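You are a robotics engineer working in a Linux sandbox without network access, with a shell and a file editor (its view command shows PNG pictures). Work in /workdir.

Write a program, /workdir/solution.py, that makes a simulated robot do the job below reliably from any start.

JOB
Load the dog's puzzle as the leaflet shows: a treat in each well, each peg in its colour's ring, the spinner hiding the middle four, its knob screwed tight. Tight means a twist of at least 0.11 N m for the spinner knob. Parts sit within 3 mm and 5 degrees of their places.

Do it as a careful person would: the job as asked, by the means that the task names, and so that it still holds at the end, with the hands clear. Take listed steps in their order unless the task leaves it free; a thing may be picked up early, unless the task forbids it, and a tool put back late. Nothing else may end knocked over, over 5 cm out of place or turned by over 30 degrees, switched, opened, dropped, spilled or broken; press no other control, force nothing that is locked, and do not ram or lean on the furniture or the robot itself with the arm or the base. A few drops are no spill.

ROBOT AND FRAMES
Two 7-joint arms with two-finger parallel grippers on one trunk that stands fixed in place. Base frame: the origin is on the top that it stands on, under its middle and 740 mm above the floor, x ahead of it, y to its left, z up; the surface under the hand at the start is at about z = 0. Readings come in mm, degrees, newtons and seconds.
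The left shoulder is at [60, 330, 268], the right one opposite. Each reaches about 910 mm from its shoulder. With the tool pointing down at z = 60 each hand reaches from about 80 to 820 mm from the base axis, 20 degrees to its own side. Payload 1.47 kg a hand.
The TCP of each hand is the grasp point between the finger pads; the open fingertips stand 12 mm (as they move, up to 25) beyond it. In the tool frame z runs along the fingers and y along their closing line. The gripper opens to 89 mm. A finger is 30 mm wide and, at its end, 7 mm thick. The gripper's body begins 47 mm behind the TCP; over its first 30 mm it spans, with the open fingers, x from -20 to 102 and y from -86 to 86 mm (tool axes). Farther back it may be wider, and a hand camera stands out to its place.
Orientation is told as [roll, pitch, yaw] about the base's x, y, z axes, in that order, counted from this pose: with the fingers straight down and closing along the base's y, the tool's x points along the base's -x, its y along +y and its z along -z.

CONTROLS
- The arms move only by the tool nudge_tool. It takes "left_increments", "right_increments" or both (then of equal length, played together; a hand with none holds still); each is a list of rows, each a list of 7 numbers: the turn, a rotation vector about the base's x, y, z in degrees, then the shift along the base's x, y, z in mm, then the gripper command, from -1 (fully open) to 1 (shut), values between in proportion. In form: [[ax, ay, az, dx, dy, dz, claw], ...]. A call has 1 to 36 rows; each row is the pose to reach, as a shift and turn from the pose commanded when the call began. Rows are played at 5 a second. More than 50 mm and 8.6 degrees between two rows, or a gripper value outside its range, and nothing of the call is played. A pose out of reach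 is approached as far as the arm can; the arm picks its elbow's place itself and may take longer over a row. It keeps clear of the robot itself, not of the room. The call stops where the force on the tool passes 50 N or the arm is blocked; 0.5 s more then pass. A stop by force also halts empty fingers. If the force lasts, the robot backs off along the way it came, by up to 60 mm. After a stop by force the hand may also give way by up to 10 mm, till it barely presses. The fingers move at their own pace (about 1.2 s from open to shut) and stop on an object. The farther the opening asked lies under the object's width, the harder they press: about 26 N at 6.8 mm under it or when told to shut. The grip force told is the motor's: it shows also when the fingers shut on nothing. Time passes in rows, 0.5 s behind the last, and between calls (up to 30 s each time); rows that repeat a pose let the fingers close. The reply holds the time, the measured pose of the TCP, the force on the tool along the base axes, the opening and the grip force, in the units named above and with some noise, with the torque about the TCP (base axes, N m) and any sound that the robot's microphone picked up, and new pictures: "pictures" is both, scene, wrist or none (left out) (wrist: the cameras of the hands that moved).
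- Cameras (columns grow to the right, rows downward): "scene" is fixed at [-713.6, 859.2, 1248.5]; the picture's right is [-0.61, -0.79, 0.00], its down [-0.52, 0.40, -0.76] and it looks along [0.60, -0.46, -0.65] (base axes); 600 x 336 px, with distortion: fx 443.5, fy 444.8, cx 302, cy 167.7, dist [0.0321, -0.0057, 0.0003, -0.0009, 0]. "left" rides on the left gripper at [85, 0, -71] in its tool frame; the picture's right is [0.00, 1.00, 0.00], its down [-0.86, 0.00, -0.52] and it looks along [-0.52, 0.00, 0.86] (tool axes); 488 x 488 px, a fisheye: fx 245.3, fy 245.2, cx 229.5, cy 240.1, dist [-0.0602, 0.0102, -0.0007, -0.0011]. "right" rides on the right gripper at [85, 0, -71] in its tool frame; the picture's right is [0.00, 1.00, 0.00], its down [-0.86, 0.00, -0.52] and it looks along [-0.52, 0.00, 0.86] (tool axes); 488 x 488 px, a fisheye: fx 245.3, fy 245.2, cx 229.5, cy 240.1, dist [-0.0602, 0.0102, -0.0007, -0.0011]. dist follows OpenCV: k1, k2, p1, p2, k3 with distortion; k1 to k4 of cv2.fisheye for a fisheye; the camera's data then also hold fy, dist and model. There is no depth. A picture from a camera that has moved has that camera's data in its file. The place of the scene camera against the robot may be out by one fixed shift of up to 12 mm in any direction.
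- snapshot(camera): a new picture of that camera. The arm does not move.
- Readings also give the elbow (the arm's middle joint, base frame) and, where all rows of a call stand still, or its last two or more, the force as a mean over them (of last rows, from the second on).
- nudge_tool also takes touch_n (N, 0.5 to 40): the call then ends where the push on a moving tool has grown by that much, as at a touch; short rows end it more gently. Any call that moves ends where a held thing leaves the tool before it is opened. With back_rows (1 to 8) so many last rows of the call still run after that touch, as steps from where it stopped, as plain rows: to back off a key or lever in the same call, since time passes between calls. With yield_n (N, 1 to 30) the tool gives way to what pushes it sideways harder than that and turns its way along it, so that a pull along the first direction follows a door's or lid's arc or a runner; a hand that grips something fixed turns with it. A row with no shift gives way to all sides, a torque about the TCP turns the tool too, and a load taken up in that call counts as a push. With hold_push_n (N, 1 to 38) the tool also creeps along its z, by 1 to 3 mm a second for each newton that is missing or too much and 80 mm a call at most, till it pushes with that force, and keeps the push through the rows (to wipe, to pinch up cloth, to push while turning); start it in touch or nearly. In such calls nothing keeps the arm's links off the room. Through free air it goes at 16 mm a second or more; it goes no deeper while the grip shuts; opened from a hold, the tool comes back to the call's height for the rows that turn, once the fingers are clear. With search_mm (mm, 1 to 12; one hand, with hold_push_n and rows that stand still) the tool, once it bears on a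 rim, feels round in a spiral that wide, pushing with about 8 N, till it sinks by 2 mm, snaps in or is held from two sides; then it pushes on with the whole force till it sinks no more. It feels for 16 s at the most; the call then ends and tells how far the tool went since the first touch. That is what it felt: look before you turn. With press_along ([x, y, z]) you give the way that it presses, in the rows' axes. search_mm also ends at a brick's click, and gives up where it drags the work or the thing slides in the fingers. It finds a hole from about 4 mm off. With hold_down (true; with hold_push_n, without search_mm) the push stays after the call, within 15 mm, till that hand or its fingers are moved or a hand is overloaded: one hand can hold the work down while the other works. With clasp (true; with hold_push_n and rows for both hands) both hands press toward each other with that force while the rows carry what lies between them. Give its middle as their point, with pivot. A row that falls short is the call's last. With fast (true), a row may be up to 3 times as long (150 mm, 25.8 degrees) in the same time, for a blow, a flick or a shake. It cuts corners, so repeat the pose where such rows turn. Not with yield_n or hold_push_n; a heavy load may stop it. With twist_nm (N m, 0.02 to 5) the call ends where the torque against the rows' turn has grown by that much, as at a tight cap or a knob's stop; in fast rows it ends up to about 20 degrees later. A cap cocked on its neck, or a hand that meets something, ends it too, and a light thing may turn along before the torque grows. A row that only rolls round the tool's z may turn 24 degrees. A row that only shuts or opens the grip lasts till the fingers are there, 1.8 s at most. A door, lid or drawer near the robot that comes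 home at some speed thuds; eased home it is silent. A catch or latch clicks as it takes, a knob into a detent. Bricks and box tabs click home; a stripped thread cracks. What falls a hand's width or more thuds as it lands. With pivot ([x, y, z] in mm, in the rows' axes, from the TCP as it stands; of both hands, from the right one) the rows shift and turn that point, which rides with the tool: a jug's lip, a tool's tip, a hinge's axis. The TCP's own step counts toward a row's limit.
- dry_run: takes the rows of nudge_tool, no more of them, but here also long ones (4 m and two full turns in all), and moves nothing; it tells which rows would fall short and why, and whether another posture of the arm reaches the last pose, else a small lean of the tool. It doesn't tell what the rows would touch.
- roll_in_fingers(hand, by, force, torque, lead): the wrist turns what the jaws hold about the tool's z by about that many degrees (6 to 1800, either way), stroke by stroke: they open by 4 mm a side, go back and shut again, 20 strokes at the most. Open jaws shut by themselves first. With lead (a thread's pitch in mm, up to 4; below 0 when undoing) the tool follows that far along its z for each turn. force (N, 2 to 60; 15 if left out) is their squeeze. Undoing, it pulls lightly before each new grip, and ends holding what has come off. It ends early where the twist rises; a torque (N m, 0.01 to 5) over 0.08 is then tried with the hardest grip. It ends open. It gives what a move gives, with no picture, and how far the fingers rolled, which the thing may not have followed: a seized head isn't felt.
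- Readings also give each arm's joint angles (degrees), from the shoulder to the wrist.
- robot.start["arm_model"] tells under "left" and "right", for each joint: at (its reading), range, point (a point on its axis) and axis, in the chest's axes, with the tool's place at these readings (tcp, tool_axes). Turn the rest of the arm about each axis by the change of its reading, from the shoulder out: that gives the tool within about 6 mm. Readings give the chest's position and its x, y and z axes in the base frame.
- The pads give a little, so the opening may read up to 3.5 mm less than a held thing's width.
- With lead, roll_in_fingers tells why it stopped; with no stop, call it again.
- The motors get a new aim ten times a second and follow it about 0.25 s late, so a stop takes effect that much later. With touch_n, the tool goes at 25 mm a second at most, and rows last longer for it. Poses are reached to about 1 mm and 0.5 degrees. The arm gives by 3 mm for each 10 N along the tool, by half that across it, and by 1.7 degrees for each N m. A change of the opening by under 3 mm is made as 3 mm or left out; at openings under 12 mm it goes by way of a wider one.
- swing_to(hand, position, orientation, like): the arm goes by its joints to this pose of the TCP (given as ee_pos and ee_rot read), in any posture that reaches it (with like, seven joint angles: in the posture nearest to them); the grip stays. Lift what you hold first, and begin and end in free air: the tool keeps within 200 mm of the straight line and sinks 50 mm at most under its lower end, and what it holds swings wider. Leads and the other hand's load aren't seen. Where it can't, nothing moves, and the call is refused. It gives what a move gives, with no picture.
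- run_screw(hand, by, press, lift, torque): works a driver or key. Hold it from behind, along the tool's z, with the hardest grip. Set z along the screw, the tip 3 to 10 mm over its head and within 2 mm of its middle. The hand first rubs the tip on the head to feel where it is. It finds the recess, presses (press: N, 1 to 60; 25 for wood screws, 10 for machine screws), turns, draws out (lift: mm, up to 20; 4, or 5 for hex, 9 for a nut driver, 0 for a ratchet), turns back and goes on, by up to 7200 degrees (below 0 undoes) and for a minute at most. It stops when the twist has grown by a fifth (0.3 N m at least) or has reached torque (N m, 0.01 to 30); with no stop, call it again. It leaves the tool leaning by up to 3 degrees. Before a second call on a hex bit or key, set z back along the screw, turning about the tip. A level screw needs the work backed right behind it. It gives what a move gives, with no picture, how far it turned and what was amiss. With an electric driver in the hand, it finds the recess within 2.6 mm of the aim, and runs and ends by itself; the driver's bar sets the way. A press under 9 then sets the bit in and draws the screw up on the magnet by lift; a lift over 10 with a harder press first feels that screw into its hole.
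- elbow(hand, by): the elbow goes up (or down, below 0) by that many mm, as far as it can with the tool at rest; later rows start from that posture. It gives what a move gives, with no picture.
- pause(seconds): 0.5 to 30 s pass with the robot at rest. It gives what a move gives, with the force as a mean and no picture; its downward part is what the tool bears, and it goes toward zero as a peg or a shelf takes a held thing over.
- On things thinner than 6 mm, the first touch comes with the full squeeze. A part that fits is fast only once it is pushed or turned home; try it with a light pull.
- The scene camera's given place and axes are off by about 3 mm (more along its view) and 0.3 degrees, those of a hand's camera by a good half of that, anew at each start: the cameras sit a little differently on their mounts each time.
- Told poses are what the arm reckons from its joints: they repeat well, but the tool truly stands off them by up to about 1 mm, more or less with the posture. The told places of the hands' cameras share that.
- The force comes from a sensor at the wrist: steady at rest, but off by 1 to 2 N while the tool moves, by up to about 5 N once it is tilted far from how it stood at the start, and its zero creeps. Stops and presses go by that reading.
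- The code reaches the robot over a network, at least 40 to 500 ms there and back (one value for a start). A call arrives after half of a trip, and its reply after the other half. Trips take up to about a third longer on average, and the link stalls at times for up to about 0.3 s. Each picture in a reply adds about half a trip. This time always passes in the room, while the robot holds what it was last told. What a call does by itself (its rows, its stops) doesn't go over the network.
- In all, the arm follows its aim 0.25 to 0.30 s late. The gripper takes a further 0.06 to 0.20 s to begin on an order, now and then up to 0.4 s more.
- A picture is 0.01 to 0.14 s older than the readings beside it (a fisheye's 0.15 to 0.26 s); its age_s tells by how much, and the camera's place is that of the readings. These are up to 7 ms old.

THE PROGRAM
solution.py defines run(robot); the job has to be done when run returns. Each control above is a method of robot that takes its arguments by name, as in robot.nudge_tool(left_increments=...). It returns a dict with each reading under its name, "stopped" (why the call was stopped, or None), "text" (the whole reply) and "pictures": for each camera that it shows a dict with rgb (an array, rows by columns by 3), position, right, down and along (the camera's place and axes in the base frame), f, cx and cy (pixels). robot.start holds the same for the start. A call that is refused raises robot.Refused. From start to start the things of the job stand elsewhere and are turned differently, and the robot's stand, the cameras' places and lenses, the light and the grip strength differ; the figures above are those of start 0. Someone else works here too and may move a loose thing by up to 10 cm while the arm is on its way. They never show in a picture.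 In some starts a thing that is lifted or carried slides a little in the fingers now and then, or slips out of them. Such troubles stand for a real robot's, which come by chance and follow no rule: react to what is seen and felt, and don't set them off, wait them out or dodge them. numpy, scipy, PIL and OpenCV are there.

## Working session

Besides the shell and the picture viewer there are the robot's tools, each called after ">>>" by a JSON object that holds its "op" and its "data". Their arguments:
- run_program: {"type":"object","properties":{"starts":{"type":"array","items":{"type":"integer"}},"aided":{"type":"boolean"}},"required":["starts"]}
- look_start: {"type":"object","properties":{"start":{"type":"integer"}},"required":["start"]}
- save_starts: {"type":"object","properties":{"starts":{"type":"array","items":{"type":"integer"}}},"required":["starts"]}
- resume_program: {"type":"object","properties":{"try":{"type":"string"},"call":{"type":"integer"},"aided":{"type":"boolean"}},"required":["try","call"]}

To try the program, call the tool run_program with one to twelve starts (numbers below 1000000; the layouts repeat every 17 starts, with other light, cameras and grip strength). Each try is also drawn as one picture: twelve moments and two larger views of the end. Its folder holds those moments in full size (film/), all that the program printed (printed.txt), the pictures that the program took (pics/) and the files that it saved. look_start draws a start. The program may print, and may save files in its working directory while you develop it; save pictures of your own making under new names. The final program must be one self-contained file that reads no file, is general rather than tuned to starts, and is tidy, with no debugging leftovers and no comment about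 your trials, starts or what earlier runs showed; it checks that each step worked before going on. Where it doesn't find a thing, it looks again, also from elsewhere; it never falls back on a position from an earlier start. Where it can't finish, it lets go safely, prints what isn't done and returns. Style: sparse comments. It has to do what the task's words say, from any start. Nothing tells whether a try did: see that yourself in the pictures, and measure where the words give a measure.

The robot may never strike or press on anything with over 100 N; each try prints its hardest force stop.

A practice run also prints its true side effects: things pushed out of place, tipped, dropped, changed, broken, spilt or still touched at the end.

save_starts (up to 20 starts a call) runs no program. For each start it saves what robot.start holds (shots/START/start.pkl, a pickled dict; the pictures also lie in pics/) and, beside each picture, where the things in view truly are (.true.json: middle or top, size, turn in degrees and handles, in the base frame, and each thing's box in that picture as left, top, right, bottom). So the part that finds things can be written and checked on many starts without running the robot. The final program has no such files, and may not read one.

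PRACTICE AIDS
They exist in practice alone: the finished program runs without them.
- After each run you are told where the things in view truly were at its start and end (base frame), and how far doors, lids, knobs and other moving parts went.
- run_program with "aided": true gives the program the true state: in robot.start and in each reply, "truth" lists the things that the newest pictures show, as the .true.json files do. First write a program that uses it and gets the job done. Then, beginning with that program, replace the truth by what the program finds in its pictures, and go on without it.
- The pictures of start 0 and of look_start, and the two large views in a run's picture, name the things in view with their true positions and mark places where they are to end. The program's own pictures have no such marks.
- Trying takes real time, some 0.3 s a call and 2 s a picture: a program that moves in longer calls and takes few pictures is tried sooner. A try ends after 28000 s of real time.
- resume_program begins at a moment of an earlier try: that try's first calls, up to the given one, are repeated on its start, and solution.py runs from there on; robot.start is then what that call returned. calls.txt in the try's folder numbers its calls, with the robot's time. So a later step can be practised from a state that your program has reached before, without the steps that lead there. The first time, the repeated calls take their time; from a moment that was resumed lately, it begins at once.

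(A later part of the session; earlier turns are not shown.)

```bash
cd /workdir; ls; ls runs | tail -30; wc -l src/*; cat build.sh; cat src/a_vision.py
```

```text
build.sh
dev
pics
runs
shots
solution.py
src
src_v1
start0
002_start12
003_start13
004_start11
005_start9
006_start9
007_start9
008_start0
008_start1
008_start14
009_start10
009_start11
009_start12
009_start13
009_start15
009_start2
009_start3
009_start4
009_start5
009_start6
009_start7
009_start8
  424 src/a_vision.py
  159 src/b_arm.py
  477 src/c_task.py
   51 src/z_debug.py
 1111 total
#!/bin/bash
cd /workdir
cat src/a_vision.py src/b_arm.py src/c_task.py > solution.py
[ "$1" = final ] || cat src/z_debug.py >> solution.py
python3 -c "import ast;ast.parse(open('solution.py').read())"
"""Loads the dog puzzle in the leaflet's order: middle treats, spinner, knob, corner treats, pegs."""
import itertools

import cv2
import numpy as np
from scipy.spatial.transform import Rotation

# Lengths are in mm and angles in degrees. A pose is a 4 x 4 matrix; a part's origin is the middle of its foot.
BOARD_HALF = np.array([155.0, 95.0])
BOARD_TOP, LEDGE, PIT_FLOOR, POST_SHOULDER, POST_TOP = 36.0, 26.0, 7.0, 65.0, 77.0
TRAY_FLOOR = 4.0
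SIGNS = np.array([(1, 1), (-1, 1), (-1, -1), (1, -1)])
MIDDLE_WELLS = SIGNS * 32.9
CORNER_WELLS = SIGNS * np.array([113.0, 52.0])
WELLS = np.vstack([MIDDLE_WELLS, CORNER_WELLS])
COLOURS = ('blue', 'green', 'yellow', 'red')
TABLE_RGB = np.array([112.0, 118.0, 126.0])
TOOL_DOWN = np.diag([-1.0, 1.0, -1.0])


def turn(axes, angles):
    return Rotation.from_euler(axes, angles, degrees=True).as_matrix()


def pose_of(position, rotation=np.eye(3)):
    pose = np.eye(4)
    pose[:3, :3], pose[:3, 3] = rotation, position
    return pose


def upright(xy, z, yaw=0.0):
    return pose_of([xy[0], xy[1], z], turn('z', yaw))


def apply(pose, points):
    return np.asarray(points, float) @ pose[:3, :3].T + pose[:3, 3]


def yaw_of(pose):
    return np.degrees(np.arctan2(pose[1, 0], pose[0, 0]))


def lean_of(pose):
    return np.degrees(np.arccos(np.clip(pose[2, 2], -1, 1)))


def heading(angle):
    return np.stack([np.cos(np.radians(angle)), np.sin(np.radians(angle))], -1)


def wrap(angle, period=360.0):
    return (angle + period / 2) % period - period / 2


def apart(a, b):
    return float(np.hypot(a[0] - b[0], a[1] - b[1]))


def circle(radius, z, centre=(0, 0), n=48):
    return np.c_[centre + radius * heading(np.arange(n) * 360 / n), np.full(n, float(z))]


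def lathe(profile, centre=(0, 0), n=48):
    return np.vstack([circle(r, z, centre, n) for r, z in profile])


def fingertip(opening):
    """How far the fingertips stand beyond the TCP; they swing on links."""
    return np.sqrt(55.0 ** 2 - (opening / 2 - 9.0) ** 2) - 30.0


class View:
    """A white-balanced picture of a hand camera, with colour masks."""

    def __init__(self, picture, mount, tool, opening):
        u, _, vt = np.linalg.svd(np.array([picture['right'], picture['down'], picture['along']], float))
        self.axes, self.told_eye = u @ vt, np.array(picture['position'], float)
        self.focal = np.array([picture['f'], picture['fy']])
        self.middle = np.array([picture['cx'], picture['cy']])
        self.dist = np.array(picture['dist'], float)
        self.tool, self.opening = tool, opening
        self.set_mount(mount)
        rgb = cv2.GaussianBlur(picture['rgb'].astype(np.float32), (0, 0), 0.7)
        self.clear = self._clear_of_gripper(rgb.shape[:2])
        self.rgb = rgb * (TABLE_RGB / self._table_colour(rgb)).astype(np.float32)
        self.hue, self.sat, self.val = cv2.split(cv2.cvtColor(self.rgb, cv2.COLOR_RGB2HSV))
        self.hue = wrap(self.hue - 150) + 150
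        self.masks = {}

    def set_mount(self, mount):
        self.eye = self.told_eye + mount[:3] @ self.axes
        self.frame = Rotation.from_rotvec(mount[3:], degrees=True).as_matrix().T @ self.axes

    def _bend(self, angle):
        a2, k = angle * angle, self.dist
        return angle * (1 + a2 * (k[0] + a2 * (k[1] + a2 * (k[2] + a2 * k[3]))))

    def project(self, points):
        q = (np.asarray(points, float) - self.eye) @ self.frame.T
        r = np.hypot(q[..., 0], q[..., 1]) + 1e-9
        return q[..., :2] * (self._bend(np.minimum(np.arctan2(r, q[..., 2]), 1.4)) / r)[..., None] * self.focal + self.middle

    def on_level(self, pixel, z):
        q = (np.asarray(pixel, float) - self.middle) / self.focal
        r = np.linalg.norm(q) + 1e-9
        angles = np.linspace(0, 1.4, 400)
        angle = np.interp(r, self._bend(angles), angles)
        ray = np.r_[q / r * np.sin(angle), np.cos(angle)] @ self.frame
        return self.eye + ray * (z - self.eye[2]) / min(ray[2], -1e-3)

    def _clear_of_gripper(self, size):
        rows, cols = np.indices(size)
        radius = np.hypot(cols - size[1] / 2, rows - size[0] / 2)
        clear = ((radius < 236) & (rows > 2) & (rows < self.middle[1] + 128)).astype(np.uint8)
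        inner, tip = self.opening / 2 - 1.0, fingertip(self.opening)
        for side in (-1, 1):
            for block in ([(15.5, inner, inner + 10, tip + 1), (17, inner, inner + 16, tip - 40)],
                          [(19, inner + 4, inner + 26, tip - 28), (20, inner, inner + 46, -47)]):
                corners = [(sx * x, side * y, z) for x, y0, y1, z in block for y in (y0, y1) for sx in (-1, 1)]
                hull = cv2.convexHull(self.project(apply(self.tool, corners)).round().astype(np.int32))
                cv2.fillConvexPoly(clear, hull, 0)
        return clear.astype(np.float32)

    def _table_colour(self, rgb):
        x, y = np.meshgrid(np.arange(90, 540, 8.0), np.arange(-450, 450, 8.0) + self.eye[1] * 0.7)
        pixels = self.project(np.stack([x, y, 0 * x], -1))
        colours = self.sample(rgb, pixels)[self.sample(self.clear, pixels) > 0.99]
        red, green, blue = colours.T
        grey = colours[(red < 1.18 * blue) & (red > 0.62 * blue) & (abs(2 * green - red - blue) < 0.2 * green) & (green > 45)]
        if len(grey) < 20:
            return TABLE_RGB
        return np.median(grey[grey[:, 1] <= np.percentile(grey[:, 1], 85)], 0)

    @staticmethod
    def sample(image, pixels):
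        grid = pixels.astype(np.float32).reshape(-1, pixels.shape[-2], 2)
        values = cv2.remap(image, grid[..., 0], grid[..., 1], cv2.INTER_LINEAR, borderValue=0)
        return values.reshape(pixels.shape[:-1] + image.shape[2:])

    def mask(self, name):
        if name not in self.masks:
            self.masks[name] = self._classify(name).astype(np.float32)
        return self.masks[name]

    def _classify(self, name):
        def band(hue, sat, val=(35, 999)):
            return np.logical_and.reduce([(c > lo) & (c < hi) for c, (lo, hi) in
                                          ((self.hue, hue), (self.sat, sat), (self.val, val))])
        if name == 'wood':
            woody = band((24, 38), (0.28, 0.59), (100, 999))
            return woody & (self.val > 0.72 * (np.percentile(self.val[woody], 65) if woody.any() else 0))
        if name == 'table':
            return (self.rgb[..., 2] > 0.93 * self.rgb[..., 0]) & (self.sat < 0.3) & (self.val > 45)
        if name == 'bare':
            return (self.mask('table') > 0) & (self.val < 150)
        if name == 'dark':
            ground = cv2.resize(self.val, None, fx=0.25, fy=0.25, interpolation=cv2.INTER_AREA)
            ground = cv2.blur(cv2.morphologyEx(np.minimum(ground, 135), cv2.MORPH_CLOSE, np.ones((25, 25))), (5, 5))
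            ground = cv2.resize(ground, self.val.shape[::-1])
            return (self.val < 0.7 * ground) & (self.sat < 0.34) | (self.val < 32)
        return band(*{'red': ((-20, 15), (0.4, 2)), 'orange': ((12, 28), (0.58, 2)), 'yellow': ((36.5, 60), (0.5, 2)),
                      'green': ((75, 160), (0.24, 2)), 'blue': ((195, 235), (0.38, 2)),
                      'filling': ((-20, 22), (0.27, 0.75), (30, 185)), 'biscuit': ((-20, 44), (0.33, 2), (25, 999))}[name])

    def share(self, name, points):
        """The share of the visible points that has this colour, and the share that is visible."""
        pixels = self.project(points)
        seen = self.sample(self.clear, pixels) > 0.99
        return (float(self.sample(self.mask(name), pixels)[seen].mean()) if seen.any() else 0.0), float(seen.mean())

    def blobs(self, name, least=12):
        mask = cv2.morphologyEx((self.mask(name) * self.clear).astype(np.uint8), cv2.MORPH_OPEN, np.ones((2, 2)))
        n, labels, stats, centres = cv2.connectedComponentsWithStats(mask, connectivity=4)
        return [(centres[i], labels == i) for i in range(1, n) if stats[i, cv2.CC_STAT_AREA] >= least]

    def cover(self, things, grow=0):
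        """The pixels that these (shape, pose) pairs take up."""
        mask = np.zeros(self.clear.shape, np.uint8)
        for shape, pose in things:
            for lump in shape.lumps:
                hull = cv2.convexHull((self.project(apply(pose, lump)) * 16).round().astype(np.int32))
                cv2.fillConvexPoly(mask, hull, 1, shift=4)
        return cv2.dilate(mask, np.ones((2 * grow + 1,) * 2, np.uint8)) if grow else mask


class Shape:
    """Convex lumps whose outline has one colour, and flat marks: (points, colour, whether it lies inside)."""

    def __init__(self, lumps=(), colour=None, marks=()):
        self.lumps, self.colour, self.marks = lumps, colour, marks
        self.height = max([lump[:, 2].max() for lump in lumps], default=0.0)

    def contours(self, view, pose):
        """Yields model points on visible edges, with their outward normals in the picture."""
        pixels = [view.project(apply(pose, lump)).astype(np.float32) for lump in self.lumps]
        orders = [cv2.convexHull(p, returnPoints=False).ravel() for p in pixels]
        for i, (lump, order) in enumerate(zip(self.lumps, orders)):
            loop = self._even(view, pose, lump[order])
            at, normals = self._normals(view, pose, loop)
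            free = np.ones(len(loop), bool)
            for j in set(range(len(orders))) - {i}:
                hull = pixels[j][orders[j]]
                free &= [cv2.pointPolygonTest(hull, (float(x), float(y)), False) < 0 for x, y in at + 1.5 * normals]
            yield loop[free], normals[free], self.colour, True
        for loop, colour, inside in self.marks:
            yield loop, self._normals(view, pose, loop)[1], colour, inside

    @staticmethod
    def _even(view, pose, loop):
        loop = np.vstack([loop, loop[:1]])
        run = np.r_[0, np.cumsum(np.linalg.norm(np.diff(view.project(apply(pose, loop)), axis=0), axis=1))]
        steps = np.linspace(0, run[-1], int(np.clip(run[-1] / 3, 16, 80)), endpoint=False)
        return np.stack([np.interp(steps, run, column) for column in loop.T], 1)

    @staticmethod
    def _normals(view, pose, loop):
        at = view.project(apply(pose, loop))
        along = np.roll(at, -1, 0) - np.roll(at, 1, 0)
        normals = np.stack([along[:, 1], -along[:, 0]], 1) / (np.linalg.norm(along, axis=1, keepdims=True) + 1e-9)
        return at, normals * np.sign(np.sum(normals * (at - at.mean(0))))


def board_shape(middle_open):
    corners = SIGNS * BOARD_HALF
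    outline = np.vstack([np.linspace(a, b, 30, endpoint=False) for a, b in zip(corners, np.roll(corners, -1, 0))])
    marks = [(np.c_[outline, np.full(len(outline), BOARD_TOP)], 'wood', True)]
    marks += [(circle(31.75, BOARD_TOP, c, 60), 'wood', False) for c in CORNER_WELLS]
    marks += [(circle(22.25, BOARD_TOP, c), 'wood', False) for c in MIDDLE_WELLS if middle_open]
    return Shape(marks=marks)


PEG_LUMPS = [lathe([(22, 0), (22.8, 1.2), (22.8, 15), (20, 18)]), lathe([(10.5, 18), (10.5, 34)]),
             lathe([(10.5, 32), (14.8, 36), (14.8, 47), (11, 51)])]
SHAPES = {colour: Shape(PEG_LUMPS, colour) for colour in COLOURS}
SHAPES['treat'] = Shape([lathe([(11, 0), (13, 2), (13, 13.5), (11, 16)])], 'biscuit',
                        [(circle(7.1, 16, n=32), 'filling', True)])
SHAPES['spinner'] = Shape([lathe([(26, 0), (26, 7.4)], c) for c in MIDDLE_WELLS] +
                          [lathe([(28, 0), (28, 7.4)]), lathe([(15.8, 6), (15.8, 26.5), (14.5, 27.5)])], 'orange')
SHAPES['knob'] = Shape([lathe([(14.1, 0), (14.1, 18), (13.2, 19)])] +
                       [lathe([(3.4, 1), (3.4, 14), (1.7, 16)], 13 * heading(45 * k), 16) for k in range(8)], 'dark')
SYMMETRY = {'spinner': 90, 'knob': 45}
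POST = Shape([lathe([(6, BOARD_TOP), (6, POST_SHOULDER), (4, POST_TOP)], n=12)])


def find_edges(view, shape, pose, reach, hidden):
    """Model points, the edge pixel found near each, its normal, and how many points were in sight."""
    steps = np.arange(-reach - 2.5, reach + 2.6, 0.5)
    found, sought = [(np.zeros((0, 3)), np.zeros((0, 2)), np.zeros((0, 2)))], 0
    for points, normals, colour, inside in shape.contours(view, pose):
        if not len(points):
            continue
        at = view.project(apply(pose, points))
        line = at[:, None] + steps[None, :, None] * normals[:, None]
        rgb, mask = view.sample(view.rgb, line), view.sample(view.mask(colour), line)
        clear = view.sample(view.clear * (1 - hidden), line) > 0.99
        slope = np.linalg.norm(rgb[:, 6:-4] - rgb[:, 4:-6], axis=-1)
        slope = cv2.GaussianBlur(slope, (5, 1), 1.0)
        near, far = (mask[:, :-10], mask[:, 10:]) if inside else (mask[:, 10:], mask[:, :-10])
        score = slope * (0.05 + near) * (1.2 - far) * (clear[:, :-10] & clear[:, 10:])
        rows, best = np.arange(len(at)), score.argmax(1)
        good = score[rows, best] > 2.0
        for _ in range(3):
            best = np.clip(best, 1, slope.shape[1] - 2)
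            best = best + np.stack([slope[rows, best + d] for d in (-1, 0, 1)]).argmax(0) - 1
        good &= (best > 0) & (best < slope.shape[1] - 1)
        best = np.clip(best, 1, slope.shape[1] - 2)
        a, b, c = (slope[rows, best + d] for d in (-1, 0, 1))
        shift = steps[best + 5] + 0.5 * np.clip((a - c) / (2 * np.minimum(a - 2 * b + c, -1e-6)), -1, 1)
        sight = clear[:, len(steps) // 2 - 5] & clear[:, len(steps) // 2 + 5]
        good &= sight
        sought += int(sight.sum())
        found.append((points[good], (at + shift[:, None] * normals)[good], normals[good]))
    return *(np.vstack(part) for part in zip(*found)), sought


def edge_misses(view, pose, edges):
    return np.sum((view.project(apply(pose, edges[0])) - edges[1]) * edges[2], axis=1)


def solve(misses, x, spread, scale, weights=1.0):
    """Robust least squares; each unknown is drawn toward zero according to its spread."""
    for _ in range(4):
        r = misses(x)
        jacobian = np.stack([(misses(x + 1e-3 * e) - r) / 1e-3 for e in np.eye(len(x))], 1)
        weighted = jacobian.T * (weights / (1 + (r / scale) ** 2))
        x = x - np.linalg.solve(weighted @ jacobian + np.diag(spread ** -2.0), weighted @ r + x / spread ** 2)
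    return x


def moved(pose, step, frame=np.eye(3), pivot=(0, 0, 0)):
    """The pose shifted by step[:3] and turned by step[3:] about its own point pivot, in the axes of frame."""
    centre = apply(pose, pivot)
    rotation = Rotation.from_rotvec(frame @ step[3:], degrees=True).as_matrix()
    return pose_of(centre - rotation @ centre + frame @ step[:3], rotation) @ pose


def fit(shape, pose, views, spread, reaches=(8, 5, 3, 2), others=(), frame=np.eye(3), pivot=(0, 0, 0), focus=None):
    """Draws a shape onto the pictures' edges. Gives its pose and the share of its visible outline that matched."""
    spread, step = np.maximum(np.array(spread, float), 1e-3), np.zeros(6)
    hidden = [view.cover(others, 3) for view in views]
    for reach in reaches:
        edges = [find_edges(v, shape, moved(pose, step, frame, pivot), reach, h) for v, h in zip(views, hidden)]
        points = np.vstack([e[0] for e in edges])
        if len(points) < 10:
            return pose, 0.0

        def misses(x):
            at = moved(pose, x, frame, pivot)
            return np.concatenate([edge_misses(v, at, e) for v, e in zip(views, edges)])
        weights = 1.0 if focus is None else 0.1 + 1 / (1 + (np.linalg.norm(points[:, :2] - focus, axis=1) / 70) ** 4)
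        step = solve(misses, step, spread, 0.3 * reach, weights)
    return moved(pose, step, frame, pivot), float(np.sum(abs(misses(step)) < 1.2) / max(sum(e[3] for e in edges), 25))


def spot_board(view, middle_open, others=()):
    """Finds the board anywhere in a picture, from pairs of its coloured rings. Gives its pose or None."""
    cell = 3.0
    x, y = np.meshgrid(np.arange(0, 720, cell), np.arange(-650, 650, cell))
    pixels = view.project(np.stack([x, y, np.full(x.shape, BOARD_TOP)], -1))
    radius = np.hypot(*np.meshgrid(*[np.arange(-14, 15) * cell] * 2))
    band, rim = ((abs(radius - r) < w).astype(np.float32) for r, w in ((28.5, 2.5), (37.5, 3)))
    wood = cv2.filter2D(view.sample(view.mask('wood') * view.clear, pixels), -1, rim / rim.sum())
    rings = []
    for colour in COLOURS:
        score = cv2.filter2D(view.sample(view.mask(colour) * view.clear, pixels), -1, band / band.sum()) * wood
        best = np.unravel_index(score.argmax(), score.shape)
        if score[best] > 0.1:
            rings.append(np.array([x[best], y[best]]))
    face = np.array([(a, b, BOARD_TOP) for a in range(-140, 141, 20) for b in (-88, -70, 0, 70, 88) if abs(a) < 80 or abs(b) != 70])
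    guesses = []
    for (a, b), (p, q) in itertools.product(itertools.combinations(rings, 2), itertools.permutations(CORNER_WELLS, 2)):
        if abs(apart(a, b) - apart(p, q)) < 10 and p[0] > 0:
            yaw = np.degrees(np.arctan2(*(b - a)[::-1]) - np.arctan2(*(q - p)[::-1]))
            pose = upright((a + b) / 2 - turn('z', yaw)[:2, :2] @ (p + q) / 2, 0, yaw)
            guesses.append((np.prod(view.share('wood', apply(pose, face))), pose))
    for _, pose in sorted(guesses, key=lambda guess: -guess[0])[:2]:
        pose, match = fit(board_shape(middle_open), pose, [view], (20, 20, 1, 0, 0, 10), others=others)
        if match > 0.55:
            return upright(pose[:2, 3], 0, yaw_of(pose))
    return None


def ring_colours(views, board):
    """The colour of the ring round each corner well."""
    shares = np.array([[sum(np.prod(v.share(colour, apply(board, circle(28.5, BOARD_TOP, well)))) for v in views)
                        for colour in COLOURS] for well in CORNER_WELLS])
    order = max(itertools.permutations(range(4)), key=lambda order: shares[range(4), order].sum())
    return [COLOURS[i] for i in order]


def calibrate(views, board, middle_open):
    """How the camera truly sits on its hand, from views of the board at different turns."""
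    shape, nothing = board_shape(middle_open), np.zeros(views[0].clear.shape)
    spread = np.r_[2, 2, 2, 0.3, 0.3, 0.3, 9, 9, 3, np.full(3 * len(views), 0.04)]

    def poses(x):
        for view, slack in zip(views, x[9:].reshape(-1, 3)):
            view.set_mount(x[:6])
            yield view, moved(board, np.r_[slack + [x[6], x[7], 0], 0, 0, x[8]])
    x = np.zeros(len(spread))
    for reach in (10, 6, 3, 2):
        edges = [find_edges(view, shape, pose, reach, nothing) for view, pose in poses(x)]
        x = solve(lambda y: np.concatenate([edge_misses(*vp, e) for vp, e in zip(poses(y), edges)]), x, spread, 0.3 * reach)
    misses = [abs(edge_misses(*vp, e)) < 1 for vp, e in zip(poses(x), edges)]
    return x[:6], min(m.sum() / max(e[3], 50) for m, e in zip(misses, edges))


def on_board(board, xy, margin=0.0):
    return bool(np.all(abs(apply(np.linalg.inv(board), [xy[0], xy[1], 0])[:2]) < BOARD_HALF + margin))


def in_workspace(xy):
    return 30 < xy[0] < 700 and abs(xy[1]) < 760


def spot_treats(view, board):
    """Poses of the treats that lie flat: in a well, on the board, or else at about the tray's height."""
    wells = [] if board is None else apply(board, np.c_[WELLS, np.zeros(8)])
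    found = []
    for centre, blob in view.blobs('filling'):
        floor = TRAY_FLOOR
        if any(apart(view.on_level(centre, PIT_FLOOR + 16), well) < 6 for well in wells):
            floor = PIT_FLOOR
        elif board is not None and on_board(board, view.on_level(centre, BOARD_TOP + 16)):
            floor = BOARD_TOP
        xy = view.on_level(centre, floor + 16)[:2]
        size = cv2.contourArea(view.project(circle(7.1, floor + 16, xy)).astype(np.float32))
        if not in_workspace(xy) or not 0.3 < blob.sum() / max(size, 1) < 1.7:
            continue
        (core_hue, core_val), (rim_hue, rim_val) = (
            [np.median(view.sample(image, view.project(circle(radius, floor + 16, xy)))) for image in (view.hue, view.val)]
            for radius in (2.5, 10))
        around = circle(26, floor + 8, xy)
        alone = floor != TRAY_FLOOR or view.share('biscuit', around)[0] < 0.4 and (xy[0] < 480 or view.share('table', around)[0] > 0.5)
        if alone and core_hue < 19 and max(23, core_hue + 7) < rim_hue < 40 and core_val < 0.84 * rim_val:
            pose, match = fit(SHAPES['treat'], upright(xy, floor), [view], (4, 4, 0, 0, 0, 0), (4, 2))
            if match > (0.7 if floor == TRAY_FLOOR else 0.3):
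                found.append(upright(pose[:2, 3], floor))
    return found


def spot_part(view, kind):
    """Poses at which a peg, the knob or the spinner seems to stand on the table, the likeliest last."""
    shape, found = SHAPES[kind], []
    period = SYMMETRY.get(kind)
    for centre, blob in view.blobs(shape.colour, 40):
        xy = view.on_level(centre, 7 if kind == 'spinner' else 0.42 * shape.height)[:2]
        if not in_workspace(xy):
            continue

        def seen(pose):
            return view.cover([(shape, pose)]) * view.clear > 0

        def overlap(pose):
            cover = seen(pose)
            return np.sum(cover & blob) / np.sum(cover | blob)
        if not 0.55 < blob.sum() / max(seen(upright(xy, 0)).sum(), 1) < 1.6:
            continue
        pose = max((upright(xy, 0, yaw) for yaw in (np.arange(0, period, period / 9) if period else [0])), key=overlap)
        pose, match = fit(shape, pose, [view], (15, 15, 0, 0, 0, 20 if period else 0))
        around = (view.cover([(shape, pose)], 7) - view.cover([(shape, pose)], 3)) * view.clear
        if match > 0.55 and overlap(pose) > 0.68 and np.sum(around * view.mask('table')) > 0.35 * around.sum():
            found.append((match * overlap(pose), pose))
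    return [pose for _, pose in sorted(found, key=lambda entry: entry[0])]
```

```bash
cd /workdir; cat src/b_arm.py; cat src/z_debug.py
```

```text
# A stance is [x, y, z, yaw, tilt] of the TCP; a positive tilt leans the wrist toward the camera's side.
TRAVEL_Z = 145.0
FULL_OPENING = 89.0
FREE_RADIUS = 260.0


class Trouble(Exception):
    """A step did not work."""


def tool_pose(stance):
    return pose_of(stance[:3], turn('yz', [-stance[4], stance[3]]) @ TOOL_DOWN)


def at_height(stance, z):
    return np.r_[stance[:2], z, stance[3:]]


def line(a, b, step=40.0, swing=8.0):
    count = int(max(np.linalg.norm((b - a)[:3]) / step, np.linalg.norm((b - a)[3:]) / swing)) + 1
    return list(np.linspace(a, b, count + 1)[1:])


def gripper_spheres(opening):
    half, tip = opening / 2, fingertip(opening)
    pairs = [(11, half + 3.5, tip - 4, 4.5), (9, half + 6, tip - 22, 8), (6, half + 14, tip - 42, 14),
             (0, half + 24, -50, 18), (0, 25, -85, 38)]
    return np.array([(sx * x, sy * y, z, r) for x, y, z, r in pairs for sx, sy in SIGNS] +
                    [(50, 0, -85, 16), (84, 0, -68, 20), (0, 0, -130, 42), (0, 0, -190, 48), (0, 0, -247, 50)])


class Arm:
    def __init__(self, robot, name):
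        self.robot, self.name = robot, name
        self.side = 1 if name == 'left' else -1
        self.base = np.array([60.0, 330.0 * self.side])
        self.reply = robot.start
        self.aim = self.tool()
        self.asked_opening = FULL_OPENING
        self.mount = np.zeros(6)
        self.calibrated = self.parked = False

    def read(self, key):
        return np.array(self.reply[f'{self.name}_{key}'], float)

    def tool(self):
        return pose_of(self.read('ee_pos'), turn('xyz', self.read('ee_rot')) @ TOOL_DOWN)

    def bearing(self, xy):
        return np.degrees(np.arctan2(xy[1] - self.base[1], xy[0] - self.base[0]))

    def yaw_for(self, xy, roll):
        """The yaw at which the wrist is rolled this far (0 to 360) from the camera facing the arm's own foot."""
        return self.bearing(xy) + self.side * roll

    def roll_of(self, stance):
        return self.side * (stance[3] - self.bearing(stance))

    def stance(self):
        yaw = np.degrees(np.arctan2(-self.aim[0, 1], self.aim[1, 1]))
        near = self.yaw_for(self.aim[:2, 3], self.read('joint angles')[6] + 180)
        return np.r_[self.aim[:3, 3], near + wrap(yaw - near), np.degrees(np.arcsin(-self.aim[2, 0]))]

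    def wrist_reach(self, stance):
        """About how far the wrist is from the shoulder at this stance."""
        axis, outward = tool_pose(stance)[:3, 2], np.r_[heading(self.bearing(stance)), 0]
        across = outward - axis * (outward @ axis)
        return np.linalg.norm(stance[:3] - 247 * axis - 76 * across / np.linalg.norm(across) - np.r_[self.base, 268])

    def _rows(self, stances):
        claw = float(np.clip(1 - 2 * self.asked_opening / FULL_OPENING, -1, 1))
        return {f'{self.name}_increments': [
            [*Rotation.from_matrix(pose[:3, :3] @ self.aim[:3, :3].T).as_rotvec(degrees=True).tolist(),
             *(pose[:3, 3] - self.aim[:3, 3]).tolist(), claw] for pose in map(tool_pose, stances)]}

    def take(self, reply):
        self.reply, self.parked = reply, False
        self.aim = self.tool()

    def play(self, stances, **options):
        """Plays the stances; tells whether the last one was reached."""
        for i in range(0, len(stances), 36):
            chunk = stances[i:i + 36]
            self.take(self.robot.nudge_tool(**self._rows(chunk), **options))
            goal = tool_pose(chunk[-1])
            miss = np.r_[self.aim[:3, 3] - goal[:3, 3],
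                         Rotation.from_matrix(self.aim[:3, :3] @ goal[:3, :3].T).as_rotvec(degrees=True)]
            if self.reply['stopped'] or np.linalg.norm(miss[:3]) > 4 or np.linalg.norm(miss[3:]) > 3:
                return False
            # Rows count from the commanded pose, round which the reached one scatters.
            if np.linalg.norm(miss[:3]) < 1.5 and 'hold_push_n' not in options:
                self.aim = moved(goal, 0.25 * miss)
        return True

    def move(self, goal, step=40.0, **options):
        return self.play(line(self.stance(), np.array(goal, float), step), **options)

    def rise(self):
        stance = self.stance()
        return stance[2] > TRAVEL_Z - 5 or self.move(at_height(stance, TRAVEL_Z), 25)

    def grip(self, opening):
        self.asked_opening = opening
        self.play([self.stance()] * 2)
        return float(self.read('opening'))

    def view(self):
        picture = self.reply['pictures'].get(self.name) or self.robot.snapshot(camera=self.name)['pictures'][self.name]
        return View(picture, self.mount, self.tool(), float(self.read('opening')))

    def route(self, goal):
        """Stances up to travelling height, across, clear of the arm's own foot, and to above the goal."""
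        start = self.stance()
        first, last = at_height(start, max(start[2], TRAVEL_Z)), at_height(goal, max(goal[2], TRAVEL_Z))
        if np.linalg.norm(last[:2] - first[:2]) < 25 and abs(last[3] - first[3]) < 25:
            return line(start, first) + line(first, last)

        def outward(stance):
            if apart(stance, self.base) >= FREE_RADIUS:
                return stance
            return np.r_[self.base + FREE_RADIUS * heading(self.bearing(stance)), stance[2:4], 0]
        a, b = outward(first), outward(last)
        across = line(a, b, 34, 6.5)
        for share, stance in zip(np.linspace(0, 1, len(across) + 1)[1:], across):
            stance[:2] = outward(stance)[:2]
            stance[3] = self.yaw_for(stance, self.roll_of(a) + share * (self.roll_of(b) - self.roll_of(a)))
        stops = [start, first, a, *across, last]
        return [s for p, q in zip(stops, stops[1:]) if np.abs(q - p).max() > 0.01 for s in line(p, q)] or [last]

    def can_reach(self, stances):
        picks = np.unique(np.linspace(0, len(stances) - 1, 30).round().astype(int))
        try:
            return 'short' not in self.robot.dry_run(**self._rows([stances[i] for i in picks]))['text']
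        except self.robot.Refused:
            return False

    def travel(self, goal):
        """Goes to above the goal."""
        path = self.route(goal)
        return self.play(path + [path[-1]])

    def raise_elbow(self):
        if abs(self.read('joint angles')[2]) > 45 and apart(self.stance(), self.base) > 230 and self.rise():
            try:
                self.take(self.robot.elbow(hand=self.name, by=300))
            except self.robot.Refused:
                pass

    def lookout(self, x, y, z=260.0):
        xy = np.array([x, y * self.side])
        return np.r_[xy, z, self.yaw_for(xy, max(20.0, -self.side * self.bearing(xy))), 0]

    def park(self):
        if not self.parked:
            goal = self.lookout(320, 450)
            self.raise_elbow()
            self.parked = self.travel(goal)


import pickle as _pk, sys as _sys, traceback as _tb
np.set_printoptions(precision=2, suppress=True, linewidth=200)
class _Rec:
    n = 0
    def __init__(s, robot):
        s.r, s.log, s.Refused, s.start, s.n = robot, [('start', None, robot.start)], robot.Refused, robot.start, 0
    def __getattr__(s, name):
        def call(**k):
            s.n += 1; _Rec.n = s.n
            who = '<'.join(f.name for f in _tb.extract_stack()[-2:-8:-1] if f.name not in ('work', 'run', 'play', '<lambda>', 'attempt', '_run0'))
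            try: R = getattr(s.r, name)(**k)
            except s.Refused as e:
                s.log.append((name, k, str(e))); print(f'#{s.n} REFUSED', name, e); raise
            s.log.append((name, k, R))
            h = 'left' if 'left_increments' in k or k.get('hand') == 'left' or k.get('camera') == 'left' else 'right'
            o = {a: b for a, b in k.items() if 'incr' not in a and a != 'hand'}
            if name == 'dry_run':
                if 'short' in R['text']: print(f'#{s.n} dry', R['text'][:200])
            elif name != 'snapshot':
                ex = [f'{a}: {b}' for a, b in R.items() if not a.startswith(('left_', 'right_', 'chest', 'text', 'pictures', 'truth', 'stopped')) and a != 't' and 'allow' not in a]
                print(f"#{s.n} t{R['t']} {h[0]} {who} {o or ''} p{R[h+'_ee_pos']} r{R[h+'_ee_rot']} F{R[h+'_force']} T{R[h+'_ft_torque'][2]} w{R[h+'_opening']}/{R[h+'_gripper_force']} J3={R[h+'_joint angles'][2]}", (R['stopped'] or '')[:90], *ex)
            return R
        return call
_fit0, _cal0 = fit, calibrate
def fit(shape, pose, views, spread, *a, **k):
    p, m = _fit0(shape, pose, views, spread, *a, **k)
    who = _sys._getframe(1).f_code.co_name
    if not who.startswith('spot_'):
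        nm = [n for n, s in SHAPES.items() if s is shape] or ['board']
        print(f'   fit {who} {nm[0]} {p[:3, 3]} yaw {yaw_of(p):.1f} lean {lean_of(p):.1f} d{k.get("frame", np.eye(3)).T @ (p[:3, 3] - pose[:3, 3])} m{m:.2f}')
    return p, m
def calibrate(*a):
    r = _cal0(*a); print('   calibrate', r); return r
_run0 = run
def run(robot):
    rec = _Rec(robot)
    try: _run0(rec)
    except Exception: _tb.print_exc(file=_sys.stdout); _ev.append('CRASH ' + _tb.format_exc()[-600:])
    finally:
        for n, k, R in rec.log:
            if isinstance(R, dict):
                for p in R.get('pictures', {}).values(): p['rgb'] = None
        _pk.dump(rec.log, open('log.pkl', 'wb'))
        print('-' * 2600 + '\nSUMMARY', *_ev, sep='\n')
_ev = []
_print0 = print
def print(*a, **k):
    if a and isinstance(a[0], str) and a[0].startswith(('Retry', 'Not done', 'The puzzle')): _ev.append(f'#{_Rec.n} {a[0]}')
    _print0(*a, **k)
```

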